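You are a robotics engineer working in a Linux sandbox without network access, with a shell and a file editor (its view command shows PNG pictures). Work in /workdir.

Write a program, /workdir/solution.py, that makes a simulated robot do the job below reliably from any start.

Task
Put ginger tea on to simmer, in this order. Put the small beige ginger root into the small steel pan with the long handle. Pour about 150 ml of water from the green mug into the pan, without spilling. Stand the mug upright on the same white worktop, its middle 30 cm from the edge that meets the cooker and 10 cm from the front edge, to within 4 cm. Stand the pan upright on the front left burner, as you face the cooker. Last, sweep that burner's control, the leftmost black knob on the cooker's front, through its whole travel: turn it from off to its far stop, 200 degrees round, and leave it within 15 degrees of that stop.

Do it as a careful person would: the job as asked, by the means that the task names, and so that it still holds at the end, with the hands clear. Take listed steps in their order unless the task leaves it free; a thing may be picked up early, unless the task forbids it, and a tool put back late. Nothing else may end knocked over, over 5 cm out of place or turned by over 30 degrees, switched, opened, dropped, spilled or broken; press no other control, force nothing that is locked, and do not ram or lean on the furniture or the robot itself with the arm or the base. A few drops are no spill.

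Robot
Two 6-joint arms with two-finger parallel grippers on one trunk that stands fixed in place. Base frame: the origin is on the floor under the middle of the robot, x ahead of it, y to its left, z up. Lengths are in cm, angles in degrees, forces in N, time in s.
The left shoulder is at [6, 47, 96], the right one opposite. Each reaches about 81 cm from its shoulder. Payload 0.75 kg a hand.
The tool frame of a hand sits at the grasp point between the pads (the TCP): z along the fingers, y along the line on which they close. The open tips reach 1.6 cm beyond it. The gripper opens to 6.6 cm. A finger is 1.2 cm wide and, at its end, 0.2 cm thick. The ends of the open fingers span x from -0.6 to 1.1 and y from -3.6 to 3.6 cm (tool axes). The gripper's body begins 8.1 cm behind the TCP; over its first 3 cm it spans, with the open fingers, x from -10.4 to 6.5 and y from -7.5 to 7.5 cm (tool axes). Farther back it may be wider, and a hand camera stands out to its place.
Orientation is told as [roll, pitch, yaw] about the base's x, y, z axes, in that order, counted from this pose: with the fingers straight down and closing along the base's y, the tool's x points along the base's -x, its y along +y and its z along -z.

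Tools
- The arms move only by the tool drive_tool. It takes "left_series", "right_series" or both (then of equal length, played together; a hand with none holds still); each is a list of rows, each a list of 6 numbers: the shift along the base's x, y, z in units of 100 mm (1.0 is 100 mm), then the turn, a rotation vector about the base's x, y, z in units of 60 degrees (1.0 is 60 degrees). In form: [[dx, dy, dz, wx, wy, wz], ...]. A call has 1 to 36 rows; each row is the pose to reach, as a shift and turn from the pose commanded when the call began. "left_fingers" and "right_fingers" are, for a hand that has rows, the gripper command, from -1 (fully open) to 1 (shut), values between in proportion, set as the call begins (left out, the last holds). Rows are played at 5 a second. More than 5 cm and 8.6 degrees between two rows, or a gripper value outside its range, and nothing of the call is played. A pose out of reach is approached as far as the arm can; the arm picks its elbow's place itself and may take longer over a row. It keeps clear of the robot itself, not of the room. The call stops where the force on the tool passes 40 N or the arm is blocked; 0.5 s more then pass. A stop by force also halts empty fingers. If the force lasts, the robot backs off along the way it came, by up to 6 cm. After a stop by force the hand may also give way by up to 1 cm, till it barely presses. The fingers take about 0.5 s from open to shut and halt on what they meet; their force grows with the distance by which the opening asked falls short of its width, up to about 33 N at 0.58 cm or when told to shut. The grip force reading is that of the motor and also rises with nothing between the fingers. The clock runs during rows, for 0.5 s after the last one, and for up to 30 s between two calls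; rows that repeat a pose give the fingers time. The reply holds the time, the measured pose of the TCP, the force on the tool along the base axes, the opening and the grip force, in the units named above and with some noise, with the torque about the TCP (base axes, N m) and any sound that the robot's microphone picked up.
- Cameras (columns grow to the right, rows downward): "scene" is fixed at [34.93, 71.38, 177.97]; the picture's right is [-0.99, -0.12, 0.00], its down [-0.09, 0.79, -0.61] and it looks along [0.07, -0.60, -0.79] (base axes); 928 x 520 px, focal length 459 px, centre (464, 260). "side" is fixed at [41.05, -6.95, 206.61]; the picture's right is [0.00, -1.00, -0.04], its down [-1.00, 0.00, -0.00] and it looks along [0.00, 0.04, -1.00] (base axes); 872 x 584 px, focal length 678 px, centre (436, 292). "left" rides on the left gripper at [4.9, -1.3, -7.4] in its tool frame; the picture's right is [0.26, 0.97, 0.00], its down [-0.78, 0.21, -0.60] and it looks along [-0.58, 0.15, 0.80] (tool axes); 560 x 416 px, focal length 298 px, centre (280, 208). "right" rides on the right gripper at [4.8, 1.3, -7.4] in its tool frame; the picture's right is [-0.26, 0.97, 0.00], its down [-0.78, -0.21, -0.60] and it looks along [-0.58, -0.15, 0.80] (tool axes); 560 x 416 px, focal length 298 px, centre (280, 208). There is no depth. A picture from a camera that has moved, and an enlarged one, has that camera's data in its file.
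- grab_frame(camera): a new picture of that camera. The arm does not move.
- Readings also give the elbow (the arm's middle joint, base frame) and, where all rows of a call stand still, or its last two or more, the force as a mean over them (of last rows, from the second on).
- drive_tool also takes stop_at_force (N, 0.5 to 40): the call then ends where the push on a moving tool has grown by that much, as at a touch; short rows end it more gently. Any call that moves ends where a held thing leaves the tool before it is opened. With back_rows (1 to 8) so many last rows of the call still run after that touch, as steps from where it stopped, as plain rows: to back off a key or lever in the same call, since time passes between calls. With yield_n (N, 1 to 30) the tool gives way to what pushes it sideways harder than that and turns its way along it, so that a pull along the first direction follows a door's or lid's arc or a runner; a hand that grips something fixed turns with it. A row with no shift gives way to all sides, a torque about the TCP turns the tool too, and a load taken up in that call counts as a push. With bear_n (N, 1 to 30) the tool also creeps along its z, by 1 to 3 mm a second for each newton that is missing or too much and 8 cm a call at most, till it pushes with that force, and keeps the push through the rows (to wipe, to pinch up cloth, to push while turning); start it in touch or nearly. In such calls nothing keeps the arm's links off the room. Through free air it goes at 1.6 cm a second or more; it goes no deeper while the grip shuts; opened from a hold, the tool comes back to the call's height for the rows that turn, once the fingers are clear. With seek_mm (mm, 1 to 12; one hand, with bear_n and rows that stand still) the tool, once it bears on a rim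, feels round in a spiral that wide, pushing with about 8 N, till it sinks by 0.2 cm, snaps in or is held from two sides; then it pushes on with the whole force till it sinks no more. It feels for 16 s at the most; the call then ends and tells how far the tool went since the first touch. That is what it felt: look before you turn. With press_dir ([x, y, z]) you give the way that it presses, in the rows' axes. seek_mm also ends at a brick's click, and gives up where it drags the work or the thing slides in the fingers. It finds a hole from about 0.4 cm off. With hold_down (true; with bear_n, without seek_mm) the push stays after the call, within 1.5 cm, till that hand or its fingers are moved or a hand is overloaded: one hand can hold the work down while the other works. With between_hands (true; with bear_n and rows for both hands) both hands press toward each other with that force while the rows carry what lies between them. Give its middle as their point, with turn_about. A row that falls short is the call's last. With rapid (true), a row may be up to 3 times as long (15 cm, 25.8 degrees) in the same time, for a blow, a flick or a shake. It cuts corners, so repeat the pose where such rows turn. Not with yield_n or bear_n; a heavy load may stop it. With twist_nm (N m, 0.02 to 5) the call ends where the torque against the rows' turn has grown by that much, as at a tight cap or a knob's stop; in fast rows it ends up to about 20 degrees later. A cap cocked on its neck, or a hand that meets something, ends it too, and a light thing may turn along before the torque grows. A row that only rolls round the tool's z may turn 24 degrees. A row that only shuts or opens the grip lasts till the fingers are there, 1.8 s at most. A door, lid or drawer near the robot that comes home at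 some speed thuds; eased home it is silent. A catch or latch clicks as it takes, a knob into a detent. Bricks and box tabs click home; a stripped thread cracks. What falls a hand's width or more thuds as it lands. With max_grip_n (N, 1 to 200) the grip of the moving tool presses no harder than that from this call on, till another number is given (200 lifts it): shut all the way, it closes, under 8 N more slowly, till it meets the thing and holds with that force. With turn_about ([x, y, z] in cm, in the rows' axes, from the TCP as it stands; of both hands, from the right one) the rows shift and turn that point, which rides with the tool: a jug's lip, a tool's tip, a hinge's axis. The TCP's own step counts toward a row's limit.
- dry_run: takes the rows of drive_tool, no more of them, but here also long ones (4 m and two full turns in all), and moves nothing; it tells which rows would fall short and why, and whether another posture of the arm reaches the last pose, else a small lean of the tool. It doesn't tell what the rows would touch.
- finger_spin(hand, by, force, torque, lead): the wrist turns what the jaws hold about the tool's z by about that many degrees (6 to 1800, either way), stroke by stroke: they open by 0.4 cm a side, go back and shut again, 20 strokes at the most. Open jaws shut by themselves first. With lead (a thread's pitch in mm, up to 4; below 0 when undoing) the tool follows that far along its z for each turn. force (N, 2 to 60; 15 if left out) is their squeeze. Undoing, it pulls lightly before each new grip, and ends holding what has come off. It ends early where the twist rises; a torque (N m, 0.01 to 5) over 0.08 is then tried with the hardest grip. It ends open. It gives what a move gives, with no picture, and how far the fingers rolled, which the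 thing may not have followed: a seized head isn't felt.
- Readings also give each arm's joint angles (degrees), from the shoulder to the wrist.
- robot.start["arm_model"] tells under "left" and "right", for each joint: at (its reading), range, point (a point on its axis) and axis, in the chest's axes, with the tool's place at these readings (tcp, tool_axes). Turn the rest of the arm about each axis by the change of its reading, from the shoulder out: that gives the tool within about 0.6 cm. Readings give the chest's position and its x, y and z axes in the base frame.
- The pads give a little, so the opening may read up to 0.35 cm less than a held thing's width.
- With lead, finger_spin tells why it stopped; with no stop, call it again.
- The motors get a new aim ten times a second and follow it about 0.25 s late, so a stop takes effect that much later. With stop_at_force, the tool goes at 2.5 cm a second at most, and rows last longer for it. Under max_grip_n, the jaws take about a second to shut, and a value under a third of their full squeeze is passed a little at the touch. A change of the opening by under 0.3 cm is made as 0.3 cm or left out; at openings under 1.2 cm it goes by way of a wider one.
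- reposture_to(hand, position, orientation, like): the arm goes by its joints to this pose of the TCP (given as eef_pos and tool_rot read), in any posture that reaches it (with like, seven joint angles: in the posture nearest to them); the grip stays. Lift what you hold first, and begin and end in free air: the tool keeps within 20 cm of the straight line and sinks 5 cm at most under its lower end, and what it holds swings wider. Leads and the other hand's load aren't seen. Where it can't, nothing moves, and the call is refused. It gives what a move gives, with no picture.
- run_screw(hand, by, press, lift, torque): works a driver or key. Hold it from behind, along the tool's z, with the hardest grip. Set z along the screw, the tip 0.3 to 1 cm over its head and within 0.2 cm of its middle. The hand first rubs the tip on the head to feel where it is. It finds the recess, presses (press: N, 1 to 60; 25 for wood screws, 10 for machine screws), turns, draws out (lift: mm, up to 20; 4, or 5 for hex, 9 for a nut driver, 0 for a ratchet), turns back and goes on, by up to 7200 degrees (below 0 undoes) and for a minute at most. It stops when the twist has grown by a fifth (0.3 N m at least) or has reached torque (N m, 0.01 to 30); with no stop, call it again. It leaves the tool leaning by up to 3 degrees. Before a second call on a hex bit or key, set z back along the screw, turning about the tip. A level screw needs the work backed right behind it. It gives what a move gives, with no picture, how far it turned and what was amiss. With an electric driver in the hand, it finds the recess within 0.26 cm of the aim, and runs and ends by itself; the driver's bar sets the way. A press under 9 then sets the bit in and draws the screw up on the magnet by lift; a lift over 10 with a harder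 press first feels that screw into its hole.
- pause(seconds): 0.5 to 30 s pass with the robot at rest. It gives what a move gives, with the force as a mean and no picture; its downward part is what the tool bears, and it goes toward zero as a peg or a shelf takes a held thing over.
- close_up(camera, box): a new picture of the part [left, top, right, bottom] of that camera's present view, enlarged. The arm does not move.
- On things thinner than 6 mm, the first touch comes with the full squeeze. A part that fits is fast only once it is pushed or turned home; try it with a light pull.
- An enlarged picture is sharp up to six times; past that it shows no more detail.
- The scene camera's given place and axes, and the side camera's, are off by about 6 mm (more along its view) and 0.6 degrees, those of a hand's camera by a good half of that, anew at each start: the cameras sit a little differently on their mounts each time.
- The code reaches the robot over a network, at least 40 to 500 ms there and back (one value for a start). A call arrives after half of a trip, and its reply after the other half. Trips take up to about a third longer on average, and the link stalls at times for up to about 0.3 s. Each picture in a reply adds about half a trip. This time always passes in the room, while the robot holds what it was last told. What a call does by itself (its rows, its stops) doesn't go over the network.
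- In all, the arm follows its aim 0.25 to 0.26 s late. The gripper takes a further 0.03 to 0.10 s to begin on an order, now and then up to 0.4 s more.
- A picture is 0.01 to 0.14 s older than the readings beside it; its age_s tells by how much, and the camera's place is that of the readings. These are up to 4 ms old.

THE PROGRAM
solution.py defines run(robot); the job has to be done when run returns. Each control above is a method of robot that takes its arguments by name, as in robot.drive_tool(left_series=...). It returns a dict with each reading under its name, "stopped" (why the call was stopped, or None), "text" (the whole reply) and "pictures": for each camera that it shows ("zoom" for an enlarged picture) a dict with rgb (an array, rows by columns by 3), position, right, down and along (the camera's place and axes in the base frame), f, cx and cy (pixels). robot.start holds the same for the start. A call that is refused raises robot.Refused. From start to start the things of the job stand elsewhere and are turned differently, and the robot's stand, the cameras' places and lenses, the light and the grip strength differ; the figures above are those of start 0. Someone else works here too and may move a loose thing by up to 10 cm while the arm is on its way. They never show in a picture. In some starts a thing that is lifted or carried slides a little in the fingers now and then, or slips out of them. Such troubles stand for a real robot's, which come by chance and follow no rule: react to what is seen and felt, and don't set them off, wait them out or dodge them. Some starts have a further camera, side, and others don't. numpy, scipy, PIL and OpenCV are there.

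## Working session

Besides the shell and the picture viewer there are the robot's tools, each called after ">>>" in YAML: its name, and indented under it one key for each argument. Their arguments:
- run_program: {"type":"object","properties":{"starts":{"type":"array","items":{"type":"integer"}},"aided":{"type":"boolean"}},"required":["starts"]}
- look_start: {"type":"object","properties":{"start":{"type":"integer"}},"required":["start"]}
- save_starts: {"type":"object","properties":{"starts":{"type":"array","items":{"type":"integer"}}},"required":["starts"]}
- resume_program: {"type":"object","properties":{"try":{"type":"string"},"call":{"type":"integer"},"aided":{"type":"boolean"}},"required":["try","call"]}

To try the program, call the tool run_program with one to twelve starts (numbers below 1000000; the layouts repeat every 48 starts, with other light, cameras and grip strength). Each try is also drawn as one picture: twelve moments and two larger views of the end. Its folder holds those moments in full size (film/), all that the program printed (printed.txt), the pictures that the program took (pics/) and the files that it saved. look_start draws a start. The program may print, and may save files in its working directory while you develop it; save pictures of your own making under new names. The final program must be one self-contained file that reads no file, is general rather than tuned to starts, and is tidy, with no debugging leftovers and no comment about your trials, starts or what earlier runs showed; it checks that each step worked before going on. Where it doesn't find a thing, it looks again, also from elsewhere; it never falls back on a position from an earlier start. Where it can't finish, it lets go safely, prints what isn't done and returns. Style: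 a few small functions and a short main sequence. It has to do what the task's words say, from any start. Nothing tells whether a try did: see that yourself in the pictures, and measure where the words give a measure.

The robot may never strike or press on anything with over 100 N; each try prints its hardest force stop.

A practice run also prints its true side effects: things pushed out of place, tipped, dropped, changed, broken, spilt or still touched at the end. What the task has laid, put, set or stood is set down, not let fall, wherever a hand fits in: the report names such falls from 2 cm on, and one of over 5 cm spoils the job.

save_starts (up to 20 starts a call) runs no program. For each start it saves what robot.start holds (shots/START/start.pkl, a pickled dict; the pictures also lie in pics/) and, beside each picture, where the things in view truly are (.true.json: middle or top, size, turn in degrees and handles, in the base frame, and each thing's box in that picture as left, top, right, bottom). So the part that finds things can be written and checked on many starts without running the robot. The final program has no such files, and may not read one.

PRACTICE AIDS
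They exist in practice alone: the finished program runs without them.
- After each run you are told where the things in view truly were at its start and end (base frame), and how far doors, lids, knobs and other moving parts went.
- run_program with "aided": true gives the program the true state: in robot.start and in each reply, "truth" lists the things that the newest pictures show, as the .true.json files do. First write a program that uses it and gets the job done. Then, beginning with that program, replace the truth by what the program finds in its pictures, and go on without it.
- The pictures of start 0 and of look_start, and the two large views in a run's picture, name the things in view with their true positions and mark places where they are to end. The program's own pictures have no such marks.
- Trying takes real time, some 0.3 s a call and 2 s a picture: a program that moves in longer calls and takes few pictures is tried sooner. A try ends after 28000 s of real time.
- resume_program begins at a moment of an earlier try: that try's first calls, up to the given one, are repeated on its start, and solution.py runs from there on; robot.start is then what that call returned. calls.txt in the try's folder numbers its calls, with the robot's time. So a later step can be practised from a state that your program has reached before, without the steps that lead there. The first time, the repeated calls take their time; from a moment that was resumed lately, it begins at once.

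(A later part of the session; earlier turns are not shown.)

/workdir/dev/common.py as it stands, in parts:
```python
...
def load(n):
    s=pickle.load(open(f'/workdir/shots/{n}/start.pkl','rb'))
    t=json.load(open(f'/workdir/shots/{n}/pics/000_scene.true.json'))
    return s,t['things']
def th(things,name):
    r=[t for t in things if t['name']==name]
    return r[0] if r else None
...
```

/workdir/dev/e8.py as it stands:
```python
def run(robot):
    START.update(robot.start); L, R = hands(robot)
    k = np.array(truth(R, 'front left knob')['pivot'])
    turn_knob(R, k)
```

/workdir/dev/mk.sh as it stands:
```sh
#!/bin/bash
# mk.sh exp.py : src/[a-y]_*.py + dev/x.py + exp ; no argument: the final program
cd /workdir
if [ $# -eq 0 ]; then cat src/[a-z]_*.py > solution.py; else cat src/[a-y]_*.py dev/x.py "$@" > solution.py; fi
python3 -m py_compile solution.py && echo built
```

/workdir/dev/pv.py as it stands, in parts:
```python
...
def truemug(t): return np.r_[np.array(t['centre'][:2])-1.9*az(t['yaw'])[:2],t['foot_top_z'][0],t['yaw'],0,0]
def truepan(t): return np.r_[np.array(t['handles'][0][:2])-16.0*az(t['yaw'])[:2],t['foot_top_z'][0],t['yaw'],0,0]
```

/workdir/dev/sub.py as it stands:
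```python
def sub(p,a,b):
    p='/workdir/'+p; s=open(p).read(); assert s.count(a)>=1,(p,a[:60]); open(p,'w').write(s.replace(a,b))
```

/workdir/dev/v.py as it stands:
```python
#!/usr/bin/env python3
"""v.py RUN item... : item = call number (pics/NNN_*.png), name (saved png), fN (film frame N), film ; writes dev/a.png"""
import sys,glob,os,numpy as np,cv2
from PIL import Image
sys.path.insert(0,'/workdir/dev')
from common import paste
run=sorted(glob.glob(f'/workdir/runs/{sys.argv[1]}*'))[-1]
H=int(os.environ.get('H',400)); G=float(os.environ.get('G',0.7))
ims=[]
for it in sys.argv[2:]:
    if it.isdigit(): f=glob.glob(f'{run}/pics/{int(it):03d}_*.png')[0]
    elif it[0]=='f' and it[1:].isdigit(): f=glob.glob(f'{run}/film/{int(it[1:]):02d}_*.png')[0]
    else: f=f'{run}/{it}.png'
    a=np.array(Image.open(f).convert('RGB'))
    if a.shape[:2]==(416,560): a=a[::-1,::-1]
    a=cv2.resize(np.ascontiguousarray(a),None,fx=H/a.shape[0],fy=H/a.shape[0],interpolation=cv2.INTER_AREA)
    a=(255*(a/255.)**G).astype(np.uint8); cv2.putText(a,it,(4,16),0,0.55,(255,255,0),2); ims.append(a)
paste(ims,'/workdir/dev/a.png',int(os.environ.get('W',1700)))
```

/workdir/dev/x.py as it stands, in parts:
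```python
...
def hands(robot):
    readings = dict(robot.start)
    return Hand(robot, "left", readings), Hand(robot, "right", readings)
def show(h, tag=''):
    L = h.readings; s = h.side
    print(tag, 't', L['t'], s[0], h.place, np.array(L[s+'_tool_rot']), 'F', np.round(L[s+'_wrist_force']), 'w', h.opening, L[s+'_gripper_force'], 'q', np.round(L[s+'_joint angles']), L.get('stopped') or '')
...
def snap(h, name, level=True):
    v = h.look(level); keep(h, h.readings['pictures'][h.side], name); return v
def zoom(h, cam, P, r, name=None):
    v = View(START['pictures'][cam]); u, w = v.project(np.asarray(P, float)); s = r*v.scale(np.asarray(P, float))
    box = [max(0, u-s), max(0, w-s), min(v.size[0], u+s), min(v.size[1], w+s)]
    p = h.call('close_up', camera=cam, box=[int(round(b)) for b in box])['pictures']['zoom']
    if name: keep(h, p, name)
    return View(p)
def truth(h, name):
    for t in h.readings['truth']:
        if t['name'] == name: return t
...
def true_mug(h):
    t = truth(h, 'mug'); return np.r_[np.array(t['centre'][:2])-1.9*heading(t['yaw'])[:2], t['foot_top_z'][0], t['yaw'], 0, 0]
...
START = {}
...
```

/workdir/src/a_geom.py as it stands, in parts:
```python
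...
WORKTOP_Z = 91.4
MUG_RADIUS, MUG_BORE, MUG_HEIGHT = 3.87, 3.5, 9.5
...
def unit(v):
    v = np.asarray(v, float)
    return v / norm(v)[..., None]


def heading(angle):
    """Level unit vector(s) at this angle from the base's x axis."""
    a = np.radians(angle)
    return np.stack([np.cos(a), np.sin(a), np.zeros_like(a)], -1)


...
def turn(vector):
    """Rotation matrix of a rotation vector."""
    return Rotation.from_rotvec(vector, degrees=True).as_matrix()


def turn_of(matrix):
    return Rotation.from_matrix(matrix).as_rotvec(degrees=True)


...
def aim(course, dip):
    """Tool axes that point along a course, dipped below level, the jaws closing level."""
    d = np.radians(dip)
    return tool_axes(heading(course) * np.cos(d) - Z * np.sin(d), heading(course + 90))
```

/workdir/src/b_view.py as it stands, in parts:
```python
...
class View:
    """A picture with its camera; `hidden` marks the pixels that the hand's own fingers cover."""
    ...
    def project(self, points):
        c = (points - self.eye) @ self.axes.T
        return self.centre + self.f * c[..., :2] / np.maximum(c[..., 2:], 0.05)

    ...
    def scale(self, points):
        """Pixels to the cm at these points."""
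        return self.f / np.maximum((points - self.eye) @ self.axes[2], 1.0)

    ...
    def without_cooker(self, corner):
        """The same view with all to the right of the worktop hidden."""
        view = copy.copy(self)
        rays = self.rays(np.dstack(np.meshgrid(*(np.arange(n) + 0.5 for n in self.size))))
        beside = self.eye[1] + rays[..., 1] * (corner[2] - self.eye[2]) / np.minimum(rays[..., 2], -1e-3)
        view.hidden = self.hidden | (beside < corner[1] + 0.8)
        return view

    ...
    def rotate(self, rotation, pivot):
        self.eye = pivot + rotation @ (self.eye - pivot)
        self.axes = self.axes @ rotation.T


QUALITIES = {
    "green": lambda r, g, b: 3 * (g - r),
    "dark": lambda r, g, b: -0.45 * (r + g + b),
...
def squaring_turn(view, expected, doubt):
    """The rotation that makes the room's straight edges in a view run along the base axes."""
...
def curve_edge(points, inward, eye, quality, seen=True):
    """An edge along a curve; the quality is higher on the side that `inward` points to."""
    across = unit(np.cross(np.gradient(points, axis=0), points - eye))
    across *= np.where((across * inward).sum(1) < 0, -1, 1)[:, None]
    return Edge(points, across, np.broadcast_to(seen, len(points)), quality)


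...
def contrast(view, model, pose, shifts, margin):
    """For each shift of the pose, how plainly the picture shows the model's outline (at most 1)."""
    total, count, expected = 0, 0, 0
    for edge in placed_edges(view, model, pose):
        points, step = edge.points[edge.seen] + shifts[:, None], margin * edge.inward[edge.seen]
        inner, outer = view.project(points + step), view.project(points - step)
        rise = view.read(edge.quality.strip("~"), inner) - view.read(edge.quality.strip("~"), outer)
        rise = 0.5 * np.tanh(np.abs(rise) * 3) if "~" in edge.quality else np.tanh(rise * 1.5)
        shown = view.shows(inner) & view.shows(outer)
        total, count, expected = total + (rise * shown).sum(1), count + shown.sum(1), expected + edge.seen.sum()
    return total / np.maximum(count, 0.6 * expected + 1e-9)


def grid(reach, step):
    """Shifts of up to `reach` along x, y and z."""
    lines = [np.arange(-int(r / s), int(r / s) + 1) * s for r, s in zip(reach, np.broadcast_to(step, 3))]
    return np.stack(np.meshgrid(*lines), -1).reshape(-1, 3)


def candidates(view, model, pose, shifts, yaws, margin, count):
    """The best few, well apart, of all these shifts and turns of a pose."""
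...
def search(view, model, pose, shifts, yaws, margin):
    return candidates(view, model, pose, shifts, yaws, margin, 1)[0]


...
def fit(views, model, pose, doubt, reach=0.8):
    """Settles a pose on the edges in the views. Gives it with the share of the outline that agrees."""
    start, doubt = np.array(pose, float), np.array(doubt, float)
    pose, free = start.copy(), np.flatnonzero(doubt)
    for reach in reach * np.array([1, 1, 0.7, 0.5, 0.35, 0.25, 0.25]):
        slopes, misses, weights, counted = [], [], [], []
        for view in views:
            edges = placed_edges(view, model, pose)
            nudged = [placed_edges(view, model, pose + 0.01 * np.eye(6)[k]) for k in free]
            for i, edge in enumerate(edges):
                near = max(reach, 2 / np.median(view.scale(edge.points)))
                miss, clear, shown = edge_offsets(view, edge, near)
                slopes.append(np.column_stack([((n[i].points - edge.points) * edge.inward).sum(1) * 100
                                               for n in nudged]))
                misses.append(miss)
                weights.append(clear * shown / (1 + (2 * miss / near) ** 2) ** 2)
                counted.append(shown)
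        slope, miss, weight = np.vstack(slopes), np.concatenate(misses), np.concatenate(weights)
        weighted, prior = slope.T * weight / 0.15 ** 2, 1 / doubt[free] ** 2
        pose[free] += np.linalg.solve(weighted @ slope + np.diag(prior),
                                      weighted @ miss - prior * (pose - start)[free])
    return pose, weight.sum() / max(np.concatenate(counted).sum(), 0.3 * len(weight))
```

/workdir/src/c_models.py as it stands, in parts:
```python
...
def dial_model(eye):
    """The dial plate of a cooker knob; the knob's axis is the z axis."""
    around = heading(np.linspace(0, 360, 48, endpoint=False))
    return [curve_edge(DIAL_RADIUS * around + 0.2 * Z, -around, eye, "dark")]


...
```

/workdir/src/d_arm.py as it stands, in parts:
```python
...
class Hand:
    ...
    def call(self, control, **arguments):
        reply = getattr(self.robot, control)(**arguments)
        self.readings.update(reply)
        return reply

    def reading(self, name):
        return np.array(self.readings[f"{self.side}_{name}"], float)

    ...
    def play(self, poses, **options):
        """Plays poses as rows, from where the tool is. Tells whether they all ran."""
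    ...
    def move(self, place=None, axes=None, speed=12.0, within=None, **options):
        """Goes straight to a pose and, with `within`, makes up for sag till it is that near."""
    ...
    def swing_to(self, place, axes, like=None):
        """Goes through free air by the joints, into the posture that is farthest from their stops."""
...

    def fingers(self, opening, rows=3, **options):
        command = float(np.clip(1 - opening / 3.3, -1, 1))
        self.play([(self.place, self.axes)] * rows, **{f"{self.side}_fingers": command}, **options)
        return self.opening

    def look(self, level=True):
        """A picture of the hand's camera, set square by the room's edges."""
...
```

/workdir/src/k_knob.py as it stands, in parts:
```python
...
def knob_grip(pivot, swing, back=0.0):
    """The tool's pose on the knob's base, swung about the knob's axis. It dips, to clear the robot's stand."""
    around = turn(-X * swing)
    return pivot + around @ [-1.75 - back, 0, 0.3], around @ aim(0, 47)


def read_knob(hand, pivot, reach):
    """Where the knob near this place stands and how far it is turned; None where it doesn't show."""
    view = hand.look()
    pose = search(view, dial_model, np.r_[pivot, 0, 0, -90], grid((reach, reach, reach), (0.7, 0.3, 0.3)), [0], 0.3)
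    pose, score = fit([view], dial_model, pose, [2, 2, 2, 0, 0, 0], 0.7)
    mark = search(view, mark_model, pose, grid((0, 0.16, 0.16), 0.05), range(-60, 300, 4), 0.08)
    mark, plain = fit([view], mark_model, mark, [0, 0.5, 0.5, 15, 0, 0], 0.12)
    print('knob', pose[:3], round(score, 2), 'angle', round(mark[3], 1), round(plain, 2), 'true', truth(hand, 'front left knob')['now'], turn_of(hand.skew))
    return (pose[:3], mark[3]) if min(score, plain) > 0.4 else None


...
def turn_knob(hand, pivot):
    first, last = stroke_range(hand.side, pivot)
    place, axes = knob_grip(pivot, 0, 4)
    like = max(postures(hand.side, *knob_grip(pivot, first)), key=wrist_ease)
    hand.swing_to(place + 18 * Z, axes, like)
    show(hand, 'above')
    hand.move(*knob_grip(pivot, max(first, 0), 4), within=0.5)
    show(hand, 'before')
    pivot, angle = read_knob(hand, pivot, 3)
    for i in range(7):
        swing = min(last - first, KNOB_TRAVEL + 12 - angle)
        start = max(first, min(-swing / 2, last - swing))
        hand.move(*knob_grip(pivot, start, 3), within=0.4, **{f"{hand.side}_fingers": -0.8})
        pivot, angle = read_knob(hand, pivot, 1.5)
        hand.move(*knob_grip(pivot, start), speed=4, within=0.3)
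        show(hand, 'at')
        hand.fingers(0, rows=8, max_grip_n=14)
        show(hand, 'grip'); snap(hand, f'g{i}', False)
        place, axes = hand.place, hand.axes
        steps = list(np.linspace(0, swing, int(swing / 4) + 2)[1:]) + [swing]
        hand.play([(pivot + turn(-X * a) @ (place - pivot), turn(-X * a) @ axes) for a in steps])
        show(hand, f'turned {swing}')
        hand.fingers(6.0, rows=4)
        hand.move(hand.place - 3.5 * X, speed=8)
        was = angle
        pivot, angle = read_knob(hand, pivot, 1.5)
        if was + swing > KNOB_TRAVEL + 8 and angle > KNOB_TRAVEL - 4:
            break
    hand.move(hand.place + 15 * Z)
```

View /workdir/dev/a.png

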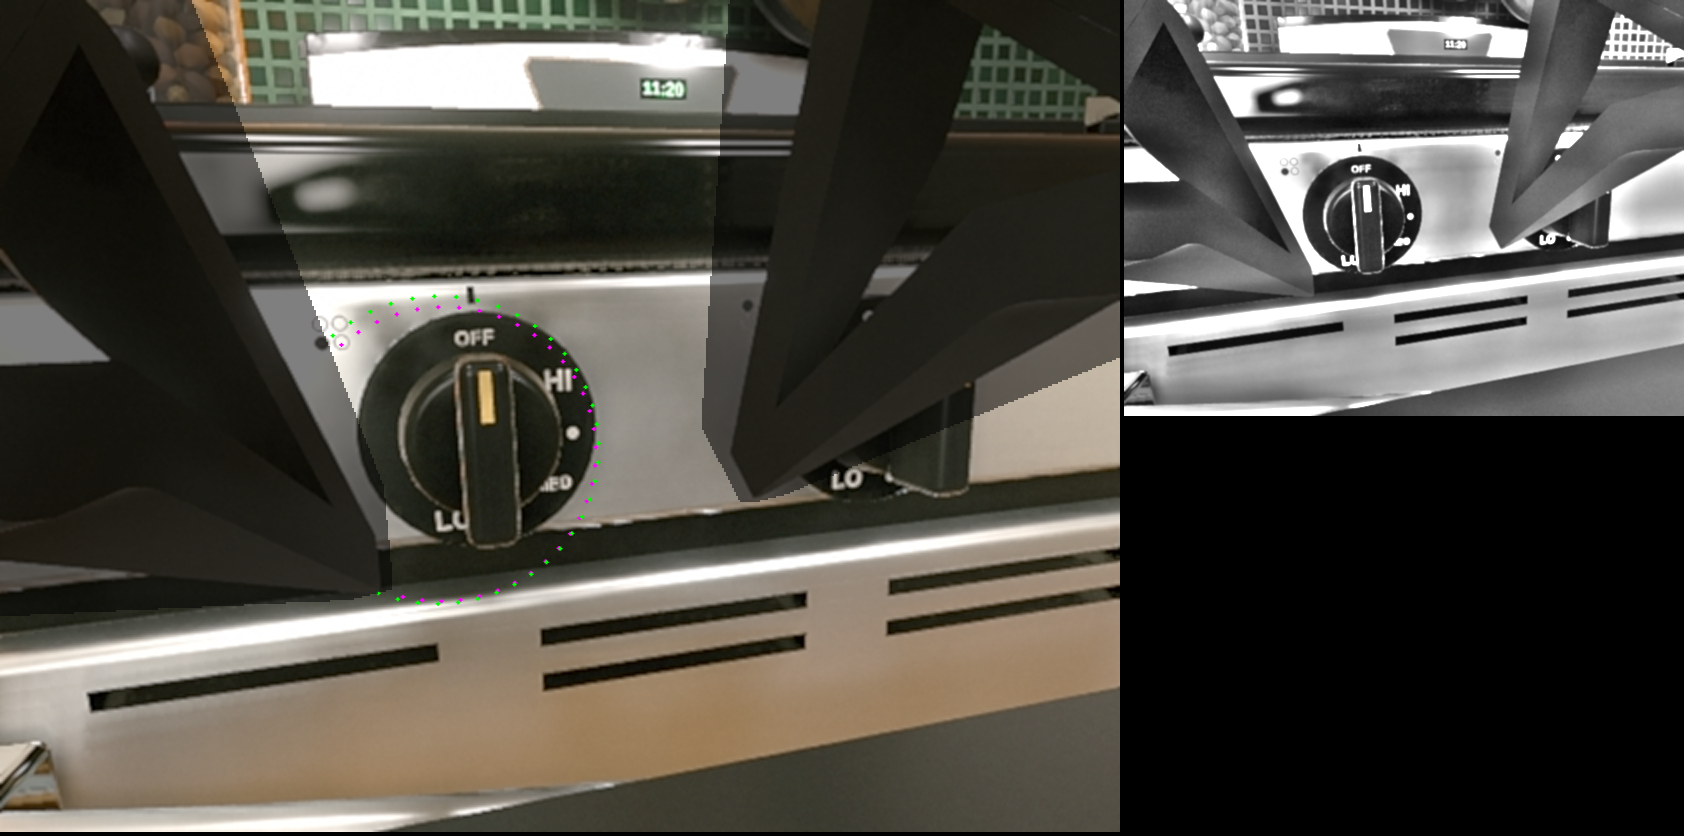

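```bash
cd /workdir; python3 - <<'E'
import sys; sys.path.insert(0,'dev')
from sub import sub
sub('src/c_models.py','''    around = heading(np.linspace(0, 360, 48, endpoint=False))
    return [curve_edge(DIAL''','''    around = heading(np.linspace(-140, 140, 41))
    return [curve_edge(DIAL''')
sub('src/c_models.py','''the knob's axis is the z axis."""''','''z is the knob's axis, x is up. Its foot is lost against a dark gap."""''')
sub('src/b_view.py','return total / np.maximum(count, 0.6 * expected + 1e-9)','return total / np.maximum(0.5 * (count + expected), 1)')
sub('src/b_view.py','''    return pose, weight.sum() / max(np.concatenate(counted).sum(), 0.3 * len(weight))
''','''    return pose, weight.sum() / max(np.concatenate(counted).sum(), 0.5 * seen)


def best_fit(view, model, poses, doubt, reach):
    return max((fit([view], model, pose, doubt, reach) for pose in poses), key=lambda found: found[1])
''')
sub('src/b_view.py','''        slopes, misses, weights, counted = [], [], [], []
''','''        slopes, misses, weights, counted, seen = [], [], [], [], 0
''')
sub('src/b_view.py','''                counted.append(shown)
''','''                counted.append(shown)
                seen += edge.seen.sum()
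''')
sub('src/b_view.py','''"green": lambda r, g, b: 3 * (g - r),''','''"green": lambda r, g, b: 3 * np.maximum(g - r, -0.1 * g),''')
sub('src/k_knob.py','''    pose = search(view, dial_model, np.r_[pivot, 0, 0, -90], grid((reach, reach, reach), (0.7, 0.3, 0.3)), [0], 0.3)
    pose, score = fit([view], dial_model, pose, [2, 2, 2, 0, 0, 0], 0.7)
''','''    poses = candidates(view, dial_model, np.r_[pivot, 0, 0, -90], grid([reach] * 3, (0.7, 0.3, 0.3)), [0], 0.3, 3)
    pose, score = best_fit(view, dial_model, poses, [2, 2, 2, 0, 0, 0], 0.5)
''')
E
dev/mk.sh dev/e8.py
```

```text
built
```

>>> run_program:
  starts: [6]
  aided: true

```text
start 6: the program ran to its end; ended at 99 s after 58 calls; force stops 4, the hardest at 44 N; side effects: none; picture: runs/013_start6/film.png
truly, at the start (base frame, cm): ginger root middle [34.6, -10.2, 92.4], turned 92.0 degrees; milk pan middle [51.9, -8.2, 96.3], turned -125.0 degrees; mug middle [38.4, 2.9, 96.1], turned 150.0 degrees; left worktop top [44.0, 13.0, 91.4], turned -90.0 degrees; front left ring top [46.5, -36.5, 94.6], turned -90.0 degrees; front left knob middle [26.8, -32.9, 85.3], turned to 0.0 degrees (shut 0.0, open 200.0); burner cap middle [46.5, -36.5, 92.7], turned -90.0 degrees; pink gerbera middle [71.2, -11.4, 115.6], turned -90.0 degrees; back left knob middle [26.8, -44.0, 85.3], turned to 0.0 degrees (shut 0.0, open 200.0)
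truly, at the end (base frame, cm): ginger root middle [34.6, -10.2, 92.4], turned 92.0 degrees; milk pan middle [51.9, -8.2, 96.3], turned -125.0 degrees; mug middle [38.4, 2.9, 96.1], turned 150.0 degrees; left worktop top [44.0, 13.0, 91.4], turned -90.0 degrees; front left ring top [46.5, -36.5, 94.6], turned -90.0 degrees; front left knob middle [26.8, -32.9, 85.3], turned to 200.0 degrees (shut 0.0, open 200.0); back left knob middle [26.8, -44.0, 85.3], turned to 0.0 degrees (shut 0.0, open 200.0); burner cap middle [46.5, -36.5, 92.7], turned -90.0 degrees; left hob grate middle [58.1, -39.4, 92.7], turned -90.0 degrees; back right knob middle [26.8, -70.0, 85.3], turned to 0.0 degrees (shut 0.0, open 200.0)
truly, parts that move: front left knob turns from 0 (shut) to 200 (open) degrees: 0 at the start, 0 to 200 on the way, 200 at the end; back left knob turns from 0 (shut) to 200 (open) degrees: 0 at the start, 0 to 0 on the way, 0 at the end; back right knob turns from 0 (shut) to 200 (open) degrees: 0 at the start, 0 to 0 on the way, 0 at the end; oven door turns from 0 (shut) to 88 (open) degrees: -0 at the start, -0 to -0 on the way, -0 at the end
.9 -41.2   3.9] F [-2.  0.  2.] w 4.19 14.1 q [ 64.  -5.   0. 159.  98. -37. -46.] 
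turned 40 t 36.3 r [ 26.91 -32.48  84.75] [-50.  -28.5  32.4] F [ 6. -6. -2.] w 3.35 13.9 q [ 73.  15.   0. 142. 121. -66. -79.] 
knob [ 29.61 -32.46  84.75] 0.88 angle 84.7 0.98 true 84.7 [ 2.1  1.5 -2.4]
knob [ 29.11 -32.27  84.62] 0.93 angle 84.4 0.92 true 84.7 [ 2.22 -0.73 -1.8 ]
at t 46.9 r [ 26.63 -32.84  84.49] [ -4.2 -40.9   3.6] F [-2. -1.  4.] w 5.89 0.1 q [ 63.  -5.   0. 159.  99. -37. -47.] stopped in row 3 (right hand): the force on the tool passed its limit at 44 N (the readings are from after the stop); the commanded pose is now the measured one
grip t 50.0 r [ 26.64 -32.52  84.51] [ -3.9 -40.8   4.2] F [ 4.  7. -2.] w 4.34 14.1 q [ 63.  -5.   0. 158.  99. -37. -47.] 
turned 40 t 54.0 r [ 26.98 -32.39  84.69] [-49.8 -28.4  31.9] F [ 2.  5. -3.] w 3.72 14.7 q [ 72.  15.   0. 141. 121. -66. -80.] stopped in row 12 (right hand): the held thing left the tool; the commanded pose is now the measured one
knob [ 29.59 -32.47  84.73] 0.93 angle 129.1 0.91 true 128.3 [ 2.18  1.67 -2.52]
knob [ 29.13 -32.28  84.68] 0.99 angle 130.0 0.83 true 128.3 [ 2.46 -1.26 -1.74]
at t 64.7 r [ 26.68 -32.88  84.42] [ -4.  -39.8   3.1] F [-3. -3.  7.] w 5.95 0.1 q [ 62.  -6.   0. 158. 101. -36. -49.] stopped in row 3 (right hand): the force on the tool passed its limit at 40 N (the readings are from after the stop); the commanded pose is now the measured one
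grip t 67.8 r [ 26.62 -32.5   84.45] [ -2.9 -39.9   2.9] F [2. 6. 0.] w 4.12 13.8 q [ 62.  -5.   0. 158. 100. -36. -48.] 
turned 40 t 71.5 r [ 26.92 -32.61  84.46] [-49.  -28.1  30.7] F [ 7. -4. -1.] w 3.32 13.8 q [ 72.  15.   0. 142. 122. -65. -80.] 
knob [ 29.64 -32.46  84.63] 0.95 angle 178.1 0.86 true 177.6 [ 1.55  2.12 -3.03]
knob [ 29.11 -32.26  84.62] 0.95 angle 178.0 0.87 true 177.6 [ 2.34 -0.48 -1.83]
at t 82.2 r [ 26.68 -32.83  84.39] [ -4.4 -41.2   3.7] F [ 0. -2.  3.] w 6.04 0.0 q [ 63.  -5.   0. 159.  98. -38. -46.] stopped in row 3 (right hand): the force on the tool passed its limit at 42 N (the readings are from after the stop); the commanded pose is now the measured one
grip t 89.3 r [ 26.59 -32.59  84.36] [ -3.8 -41.1   3.7] F [ 4.  0. -3.] w 4.0 13.2 q [ 64.  -4.   0. 159.  98. -37. -46.] 
turned 33.92332836487722 t 92.6 r [ 26.61 -32.57  84.47] [-43.6 -31.4  28.8] F [ 3. -5. -0.] w 3.07 13.6 q [ 72.  11.   0. 144. 120. -61. -75.] 
knob [ 29.65 -32.4   84.74] 0.92 angle 199.7 0.91 true 200.0 [ 1.9   1.12 -2.52]
```

```bash
cd /workdir; python3 - <<'E'
import sys; sys.path.insert(0,'dev')
from sub import sub
sub('src/d_arm.py','''    def fingers(''','''    def touch(self, direction, force, rows):
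        """Creeps on until the tool bears lightly on something. Gives how far it went."""
        place = self.place
        self.play([(place, self.axes)] * rows, bear_n=force, press_dir=unit(direction).tolist())
        return (self.place - place) @ unit(direction)

    def fingers(''')
sub('src/k_knob.py','''        hand.move(*knob_grip(pivot, start), speed=4, within=0.3)
        show(hand, 'at')
        hand.fingers(0, rows=8, max_grip_n=14)
        show(hand, 'grip'); snap(hand, f'g{i}', False)
''','''        hand.move(*knob_grip(pivot, start, 1.5), speed=4, within=0.3)
        hand.touch(X, 2, 10)
        print('at', turn(X*start) @ (hand.place-pivot), hand.reading('wrist_force'), hand.readings['stopped'] or '')
        hand.fingers(0, rows=8, max_grip_n=14)
        w = hand.opening; hand.look(False)
''')
sub('src/k_knob.py','''        show(hand, f'turned {swing}')
''','''        print('turned', round(swing), w, hand.opening, turn(X*(start+swing)) @ (hand.place-pivot), hand.reading('wrist_force'), hand.readings['stopped'] or ''); hand.look(False)
''')
sub('src/k_knob.py','''    show(hand, 'above')
''','')
sub('src/k_knob.py','''    show(hand, 'before')
''','')
sub('src/k_knob.py',''', turn_of(hand.skew))''',')')
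E
dev/mk.sh dev/e8.py
```

```text
built
```

>>> run_program:
  starts: [3,0]
  aided: true

```text
start 3: the program ran to its end; ended at 82 s after 55 calls; force stops 0; side effects: none; picture: runs/014_start3/film.png
truly, at the start (base frame, cm): ginger root middle [39.0, 11.7, 92.4], turned -78.0 degrees; milk pan middle [56.9, 16.9, 96.3], turned -125.0 degrees; mug middle [43.4, 27.9, 96.1], turned 150.0 degrees; left worktop top [49.0, 38.0, 91.4], turned -90.0 degrees; front left ring top [51.5, -11.5, 94.6], turned -90.0 degrees; front left knob middle [31.8, -7.9, 85.3], turned to 0.0 degrees (shut 0.0, open 200.0); back right knob middle [31.8, -45.0, 85.3], turned to 0.0 degrees (shut 0.0, open 200.0); front right knob middle [31.8, -56.1, 85.3], turned to 0.0 degrees (shut 0.0, open 200.0); burner cap middle [51.5, -52.5, 92.7], turned -90.0 degrees; right hob grate middle [63.2, -49.6, 92.7], turned -90.0 degrees; back left knob middle [31.8, -19.0, 85.3], turned to 0.0 degrees (shut 0.0, open 200.0); pink gerbera middle [76.2, 13.6, 115.6], turned -90.0 degrees
truly, at the end (base frame, cm): ginger root middle [39.0, 11.7, 92.4], turned -78.0 degrees; milk pan middle [56.9, 16.9, 96.3], turned -125.0 degrees; mug middle [43.4, 27.9, 96.1], turned 150.0 degrees; left worktop top [49.0, 38.0, 91.4], turned -90.0 degrees; front left ring top [51.5, -11.5, 94.6], turned -90.0 degrees; front left knob middle [31.8, -7.9, 85.3], turned to 199.8 degrees (shut 0.0, open 200.0); back left knob middle [31.8, -19.0, 85.3], turned to 0.0 degrees (shut 0.0, open 200.0); burner cap middle [51.5, -11.5, 92.7], turned -90.0 degrees; left hob grate middle [63.2, -14.4, 92.7], turned -90.0 degrees; pink gerbera middle [76.2, 13.6, 115.6], turned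 -90.0 degrees
truly, parts that move: front left knob turns from 0 (shut) to 200 (open) degrees: 0 at the start, 0 to 200 on the way, 199.8 at the end; back right knob turns from 0 (shut) to 200 (open) degrees: 0 at the start, 0 to 0 on the way, 0 at the end; front right knob turns from 0 (shut) to 200 (open) degrees: 0 at the start, 0 to 0 on the way, 0 at the end; back left knob turns from 0 (shut) to 200 (open) degrees: 0 at the start, 0 to 0 on the way, 0 at the end; oven door turns from 0 (shut) to 88 (open) degrees: -0 at the start, -0 to -0 on the way, -0 at the end
knob [34.83 -7.9  84.8 ] 0.98 angle -0.1 0.99 true 0.0
knob [34.58 -7.91 84.85] 0.99 angle 0.1 0.94 true 0.0
at [-2.57  0.07  0.55] [-10.4 -11.2  -3. ] 
turned 60 5.94 5.92 [-2.28  0.05  0.53] [ -5.4 -21.3  -0.5] 
knob [34.91 -7.98 84.76] 0.9 angle 60.3 0.95 true 60.4
knob [34.53 -7.91 84.6 ] 0.93 angle 60.7 0.96 true 60.4
at [-2.6   0.02  0.42] [ -8.6 -12.4   3.8] 
turned 60 5.87 5.85 [-2.28 -0.13  0.33] [ -4.3 -22.2   3.8] 
knob [34.92 -7.88 84.71] 0.97 angle 120.6 0.97 true 120.7
knob [34.55 -7.93 84.73] 0.98 angle 120.6 0.98 true 120.7
at [-2.54  0.06  0.54] [ -9.1 -13.   -0.2] 
turned 60 5.94 5.92 [-2.26 -0.02  0.51] [ -6.  -22.8   0.3] 
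knob [34.89 -7.91 84.69] 0.98 angle 180.9 0.93 true 180.7
knob [34.55 -7.86 84.56] 0.95 angle 180.3 0.96 true 180.7
at [-2.57  0.    0.32] [ -8.6 -13.6   4.8] 
turned 31 5.81 5.54 [-2.51 -0.1  -0.1 ] [ -6.5 -19.1   2.1] 
knob [34.8  -7.84 84.8 ] 0.98 angle 199.5 0.94 true 199.8

start 0: the program ran to its end; ended at 118 s after 67 calls; force stops 0; side effects: none; picture: runs/014_start0/film.png
truly, at the start (base frame, cm): ginger root middle [43.6, 0.8, 92.4], turned -80.0 degrees; milk pan middle [61.9, 1.9, 96.3], turned -125.0 degrees; mug middle [48.4, 12.9, 96.1], turned 150.0 degrees; left worktop top [54.0, 23.0, 91.4], turned -90.0 degrees; front left ring top [56.5, -26.5, 94.6], turned -90.0 degrees; front left knob middle [36.8, -22.9, 85.3], turned to 0.0 degrees (shut 0.0, open 200.0); back right knob middle [36.8, -60.0, 85.3], turned to 0.0 degrees (shut 0.0, open 200.0); back left knob middle [36.8, -34.0, 85.3], turned to 0.0 degrees (shut 0.0, open 200.0); front right knob middle [36.8, -71.1, 85.3], turned to 0.0 degrees (shut 0.0, open 200.0); burner cap middle [56.5, -67.5, 92.7], turned -90.0 degrees; burner cap middle [56.5, -26.5, 92.7], turned -90.0 degrees
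truly, at the end (base frame, cm): ginger root middle [43.6, 0.8, 92.4], turned -80.0 degrees; milk pan middle [61.9, 1.9, 96.3], turned -125.0 degrees; mug middle [48.4, 12.9, 96.1], turned 150.0 degrees; left worktop top [54.0, 23.0, 91.4], turned -90.0 degrees; front left ring top [56.5, -26.5, 94.6], turned -90.0 degrees; front left knob middle [36.8, -22.9, 85.3], turned to 200.0 degrees (shut 0.0, open 200.0); back left knob middle [36.8, -34.0, 85.3], turned to 0.0 degrees (shut 0.0, open 200.0); burner cap middle [56.5, -26.5, 92.7], turned -90.0 degrees; left hob grate middle [68.2, -29.4, 92.7], turned -90.0 degrees; back right knob middle [36.8, -60.0, 85.3], turned to 0.0 degrees (shut 0.0, open 200.0)
truly, parts that move: front left knob turns from 0 (shut) to 200 (open) degrees: 0 at the start, 0 to 200 on the way, 200 at the end; back right knob turns from 0 (shut) to 200 (open) degrees: 0 at the start, 0 to 0 on the way, 0 at the end; back left knob turns from 0 (shut) to 200 (open) degrees: 0 at the start, 0 to 0 on the way, 0 at the end; front right knob turns from 0 (shut) to 200 (open) degrees: 0 at the start, 0 to 0 on the way, 0 at the end; oven door turns from 0 (shut) to 88 (open) degrees: -0 at the start, -0 to -0 on the way, -0 at the end
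knob [ 38.35 -23.22  85.57] 0.98 angle 0.1 0.75 true 0.0
knob [ 38.56 -23.25  85.55] 0.98 angle -0.1 0.79 true 0.0
at [-3.13  0.67  1.27] [-9.2 -7.2  4.1] 
turned 60 3.48 3.45 [-3.5   0.34  1.17] [-13.7 -15.3   5.4] 
knob [ 38.14 -23.02  85.4 ] 0.86 angle 60.3 0.78 true 60.4
knob [ 38.55 -23.28  85.55] 0.91 angle 59.9 0.71 true 60.4
at [-3.14  0.68  1.25] [-8.1 -7.2  3.7] 
turned 60 4.08 4.08 [-3.47  0.34  1.1 ] [ -9.8 -14.9  -0.5] 
knob [ 38.13 -23.05  85.46] 0.89 angle 118.9 0.71 true 117.6
knob [ 38.58 -23.28  85.62] 0.98 angle 120.5 0.71 true 117.6
at [-3.18  0.71  1.02] [-9.  -6.9  3.9] 
turned 60 3.45 3.42 [-3.64  0.43  0.81] [-13.7 -15.1   1.8] 
knob [ 38.12 -23.05  85.46] 0.94 angle 174.6 0.69 true 173.1
knob [ 38.51 -23.3   85.52] 0.98 angle 176.4 0.68 true 173.1
at [-2.36 -0.02  0.43] [-8.2 -6.5  2.6] 
turned 37 3.75 3.6 [-2.65  0.24  0.01] [-10.   -9.4  -0.3] 
knob [ 38.18 -23.15  85.56] 0.95 angle 199.6 0.79 true 200.0
```

```bash
cd /workdir
cat > src/e_find.py <<'E'


# ---------------------------------------------------------------- finding things

# `body` is the part of `model` that is sought first, turned by each of `yaws`, to within `margin`.
Thing = namedtuple("Thing", "name body model yaws margin sure")
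MUG = Thing("mug", mug_body, mug_model, [0], 0.7, 0.4)
PAN = Thing("pan", pan_bowl, pan_model, [0], 0.3, 0.48)
GINGER = Thing("ginger", ginger_model, ginger_model, range(0, 180, 15), 0.6, 0.45)


def find(view, thing, near, reach, height_doubt=0.0):
    """The pose of a thing that stands within reach (x, y) of a place, or None."""
    shifts = grid((*reach, 0), 1.15 * thing.margin)
    spots = candidates(view, thing.body, np.r_[near[:3], 0, 0, 0], shifts, thing.yaws, thing.margin, 6)
    if thing.model is not thing.body:
        around = grid((1.8 * thing.margin,) * 2 + (0,), 0.6 * thing.margin + 0.1)
        spots = [search(view, thing.model, spot, around, range(0, 360, 5), 0.38) for spot in spots]
    pose, score = best_fit(view, thing.model, spots, [2, 2, height_doubt, 15, 0, 0], 0.6)
    LOG.append((thing.name, pose, score))
    return pose if score > thing.sure else None


def find_corner(view):
    pose = search(view, corner_model, np.r_[38, -5, WORKTOP_Z, 0, 0, 0], grid((20, 35, 0), 0.7), [0], 0.8)
    pose, score = fit([view], corner_model, pose, [2, 2, 0, 0, 0, 0])
    LOG.append(('corner', pose, score))
    return pose[:3] if score > 0.3 else None
LOG = []
E
cat > dev/t4.py <<'E'
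from pv import *
import time
ALL=[]
N=sorted(int(os.path.basename(p)) for p in glob.glob('/workdir/shots/*'))
cam=sys.argv[1]
for n in N[:int(sys.argv[2])]:
    s,T=load(n); t0=time.time(); LOG.clear()
    v=View(s['pictures'][cam]); v.rotate(squaring_turn(v,np.eye(3),0.5),v.eye)
    tc=np.r_[np.array(th(T,'left worktop')['top'])-[13,32,0],0,0,0]
    find_corner(v); c=LOG[0][1][:3]
    w=v.without_cooker(c)
    find(v,MUG,c+[18,22,0],(17,21)); find(w,PAN,c+[22,22,0],(18,18)); find(v,GINGER,c+[14,18,0],(14,17))
    tg=th(T,'ginger root')
    e=lambda q,t,k=360:np.r_[(q-t)[:2],(q[3]-t[3]+k/2)%k-k/2].round(1)
    R=[e(LOG[0][1],tc),e(LOG[1][1],truemug(th(T,'mug'))),e(LOG[2][1],truepan(th(T,'milk pan'))),e(LOG[3][1],np.r_[tg['centre'],tg['yaw'],0,0],180)]
    bad=[np.abs(r[:2]-R[0][:2]).max()>1.3 or abs(r[2])>8 for r in R[1:]]
    S=np.array([l[2] for l in LOG])
    if any(bad) or np.abs(R[0]).max()>1.6: print(n,*R,S,round(time.time()-t0,1))
    else: ALL.append(np.r_[np.concatenate(R),S])
A=np.array(ALL);print('med',np.median(A,0));print('sd ',A.std(0));print('min',A.min(0));print('max',A.max(0))
E
cd dev; export OMP_NUM_THREADS=1; (python3 t4.py scene 60 > o1.txt 2>&1 &  python3 t4.py side 60 > o2.txt 2>&1; wait); cat o1.txt o2.txt
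```

```text
19 [0.7 1.9 0. ] [ 0.1  1.3 -2.7] [0.2 1.4 0.2] [ 0.1  1.5 -5.1] [0.93 0.45 0.68 0.59] 2.3
31 [ -3.  -30.8   0. ] [ 17.8 -49.2  55.8] [-21.9 -19.7 179. ] [-0.3  0.3 -2.5] [0.77 0.13 0.3  0.67] 2.2
38 [0.2 0.6 0. ] [-0.4  0.2 -1.1] [ -0.4   0.3 119.4] [-0.3  0.5 -0.7] [0.86 0.51 0.4  0.72] 2.3
med [ 0.5   0.1   0.    0.    0.    1.2   0.2   0.   -0.2   0.1   0.    0.2   0.93  0.5   0.72  0.72]
sd  [0.46 0.51 0.   0.39 0.52 1.73 0.44 0.55 0.68 0.41 0.52 1.94 0.08 0.06 0.05 0.08]
min [-0.8  -0.8   0.   -1.   -0.7  -3.2  -1.   -0.8  -0.5  -1.   -0.9  -5.3   0.57  0.36  0.51  0.55]
max [1.4  1.4  0.   1.   1.5  4.5  1.3  1.6  4.8  1.1  1.2  2.7  0.98 0.6  0.8  0.84]
0 [-0.1  0.1  0. ] [ -7.6   3.7 -36.2] [-0.3  0.8 -0.1] [-0.5  0.8  0.8] [0.9  0.29 0.73 0.8 ] 2.8
6 [0.2 0.2 0. ] [-0.2  0.2 -0.5] [-0.   0.1 -0.3] [17.4  9.4 -2.8] [0.88 0.47 0.67 0.42] 2.4
7 [0.3 0.7 0. ] [ -9.4   7.3 -55.6] [-0.2  0.4 -0.1] [ -1.9  -2.8 -37.3] [0.86 0.26 0.73 0.45] 2.4
11 [0.5 0.3 0. ] [ -9.4  11.9 121.2] [ 0.   0.  -0.1] [ -0.5  -1.6 -17.3] [0.63 0.27 0.77 0.51] 2.2
14 [-0.1 -0.8  0. ] [ -0.8   0.1 -49.4] [-0.4 -0.1 -0.2] [-0.6 -0.1  0.6] [0.83 0.31 0.75 0.68] 2.5
15 [0.5 0.  0. ] [  0.1   0.1 -63. ] [ 0.3 -0.  -0.2] [ 0.  -0.1 -1.1] [0.97 0.33 0.79 0.67] 2.8
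16 [0.7 0.5 0. ] [ -6.1  -0.7 -35.1] [ 0.3  0.3 -0.1] [ 0.3  0.4 -2.5] [0.86 0.24 0.67 0.61] 2.4
17 [ 0.5 -0.   0. ] [ -6.7  -0.8 -35.1] [ 0.3 -0.2 -0.3] [-0.  -0.1 -0.3] [0.91 0.26 0.7  0.74] 2.3
18 [-0.2  0.2  0. ] [ -7.8  -0.1 -56.2] [ 0.1 -0.1 -0.2] [-0.1  0.2  1.3] [0.64 0.24 0.75 0.53] 2.2
19 [ 0.3 -0.8  0. ] [ -6.3  -5.8 -35.2] [-0.  -0.9 -0.2] [-0.2 -0.9 -0.3] [0.86 0.2  0.74 0.78] 2.9
20 [0.1 0.2 0. ] [ -0.3   0.1 -20.1] [-0.1  0.1 -0.2] [-0.3  0.1  0.2] [0.81 0.37 0.75 0.78] 2.6
21 [ 0.5 -0.2  0. ] [ -7.7   0.3 -53.7] [ 0.3 -0.3 -0.2] [ 0.1 -0.3 -0.2] [0.81 0.2  0.68 0.76] 2.7
26 [0.8 0.6 0. ] [ -6.4   0.3 -44.6] [ 0.2  0.3 -0.1] [ 0.3  0.4 -0.5] [0.86 0.23 0.77 0.76] 2.3
28 [-0. -0.  0.] [ -0.5  -0.2 -60.1] [-0.4 -0.3 -0.2] [-0.5 -0.3  0.5] [0.86 0.32 0.77 0.8 ] 2.2
31 [ 0.5 -0.8  0. ] [ -7.3  -1.  -47.4] [ 0.2 -0.  -0.3] [-0.   0.  -0.4] [0.78 0.19 0.7  0.74] 2.2
32 [0.9 0.3 0. ] [  0.3   0.4 -31.7] [ 0.6  0.3 -0.2] [0.4 0.2 0.7] [0.82 0.33 0.75 0.81] 2.2
33 [0.5 0.1 0. ] [ -9.3   5.9 120.3] [ 0.1  0.8 -0.3] [ 0.   0.9 -0.2] [0.85 0.23 0.76 0.64] 2.2
34 [0.9 0.6 0. ] [ -5.8  -0.4 -33.3] [ 0.4  0.3 -0.1] [ 0.4  0.5 -0.7] [0.85 0.24 0.73 0.66] 2.1
39 [0.5 0.  0. ] [ -7.6  -1.3 -47.3] [-0.  -0.2 -0.2] [-0.1 -0.2  0.4] [0.81 0.27 0.7  0.67] 2.3
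40 [0.5 0.7 0. ] [ -7.1   3.3 -43.7] [ 0.   0.4 -0.2] [-0.   0.5  0.1] [0.81 0.25 0.8  0.76] 2.5
42 [0.1 0.6 0. ] [ -7.2  -0.2 -34. ] [-0.3  0.4 -0.1] [-0.2 -1.2 20.4] [0.87 0.32 0.72 0.42] 2.6
48 [ 0.5 -0.3  0. ] [ -6.4  -2.1 -31.1] [ 0.3 -0.3 -0.3] [ 0.1 -0.4  1.1] [0.94 0.26 0.72 0.67] 3.3
77777 [0.5 0.1 0. ] [ -7.7   6.6 -35.1] [ 0.3 -0.  -0.2] [ 0.  -0.  -0.2] [0.8  0.38 0.73 0.75] 2.5
med [ 0.5   0.1   0.    0.    0.2   0.2   0.1   0.1  -0.2   0.    0.1   0.3   0.91  0.45  0.73  0.7 ]
sd  [0.37 0.44 0.   0.34 0.27 0.85 0.36 0.24 0.07 0.36 0.26 1.05 0.1  0.05 0.04 0.07]
min [-0.4  -1.3   0.   -0.9  -0.6  -2.7  -0.7  -0.6  -0.3  -0.9  -0.6  -2.2   0.45  0.33  0.58  0.49]
max [ 1.3   0.9   0.    0.8   0.8   1.8   1.    0.6  -0.    0.9   0.7   2.    0.97  0.5   0.77  0.8 ]
```

```bash
cd /workdir; cat > dev/e9.py <<'E'
def camera_pose(hand, target, course, dip, distance):
    """Tool pose from which the hand's camera sees the target between/below the fingers."""
    axes = aim(course, dip + 22)
    eye = target - distance * aim(course, dip)[:, 2]
    return eye - axes @ [4.9, -1.3 if hand.side == 'left' else 1.3, -7.4], axes
def close(hand, view, P, r):
    u, w = view.project(P); s = r*view.scale(P)
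    box = np.clip([u-s*1.35, w-s, u+s*1.35, w+s], 0, np.r_[view.size, view.size])
    return hand.call('close_up', camera=hand.side, box=[int(b) for b in box])
def tilt(L):
    zoom(L, 'scene', L.place, 14); t = truth(L, 'mug'); return t and (t['tilt'], t['foot_top_z'][0], t['yaw'])
def run(robot):
    START.update(robot.start); L, R = hands(robot)
    m = true_mug(L); course = m[3]+180
    p, a = camera_pose(L, m[:3]+7*Z, course, 64, 21)
    L.swing_to(p, a); L.move(p, a, within=.5); show(L)
    v = L.look(); m = find(v, MUG, m, (6, 6), 1.5); print(LOG[-1], true_mug(L), turn_of(L.skew))
    close(L, v, m[:3]+7*Z, 5)
    for dip, ztip in [(30, 4.5), (30, 5.5), (20, 4.8), (40, 4.8)]:
        def grip(m, back):
            a = aim(m[3]+180, dip); return m[:3]+(MUG_RADIUS+back)*heading(m[3])+ztip*Z-1.6*a[:, 2], a
        p, a = grip(m, 6.5)
        if dip == 30 and ztip == 4.5: L.swing_to(p+10*Z, a)
        L.move(p, a, within=.4, left_fingers=-1); show(L, 'pre')
        v = L.look(); m = search(v, mug_body, m, grid((2, 2, 2), .4), [0], .4); m, sc = fit([v], mug_model, m, [2, 2, 2, 2, 0, 0], .6); print('fit', m, round(sc, 2), true_mug(L), turn_of(L.skew))
        L.move(*grip(m, 1.5), speed=5, within=.3)
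        v = L.look(False); m, sc = fit([v], mug_model, m, [1, 1, 1, 1, 0, 0], .5); print('fit', m, round(sc, 2))
        L.fingers(3.2); L.move(*grip(m, -.5), speed=3); print('miss', L.place-grip(m, 0)[0])
        L.fingers(0, rows=5, max_grip_n=200); show(L, 'grip'); L.look(False)
        p, a = L.place, L.axes
        L.move(p+4*Z, a, speed=3, within=.5); show(L, 'up'); L.look(False); print('tilt', tilt(L))
        hub = m[:3]+4*Z+5*Z; ax = heading(m[3]+180)
        p1, a1 = L.place, L.axes
        L.play([(hub+turn(-ax*t)@(p1-hub), turn(-ax*t)@a1) for t in list(range(3, 34, 3))+[33]*3]); show(L, 'rolled'); L.look(False); print('tilt', tilt(L))
        L.move(p1, a1, speed=5, within=.5); print('tilt', tilt(L))
        L.move(p, a, speed=3, within=.4); L.fingers(5); L.move(*grip(m, 6.5), speed=6)
        m[3] = truth(L, 'mug')['yaw']
E
dev/mk.sh dev/e9.py
```

```text
built
```

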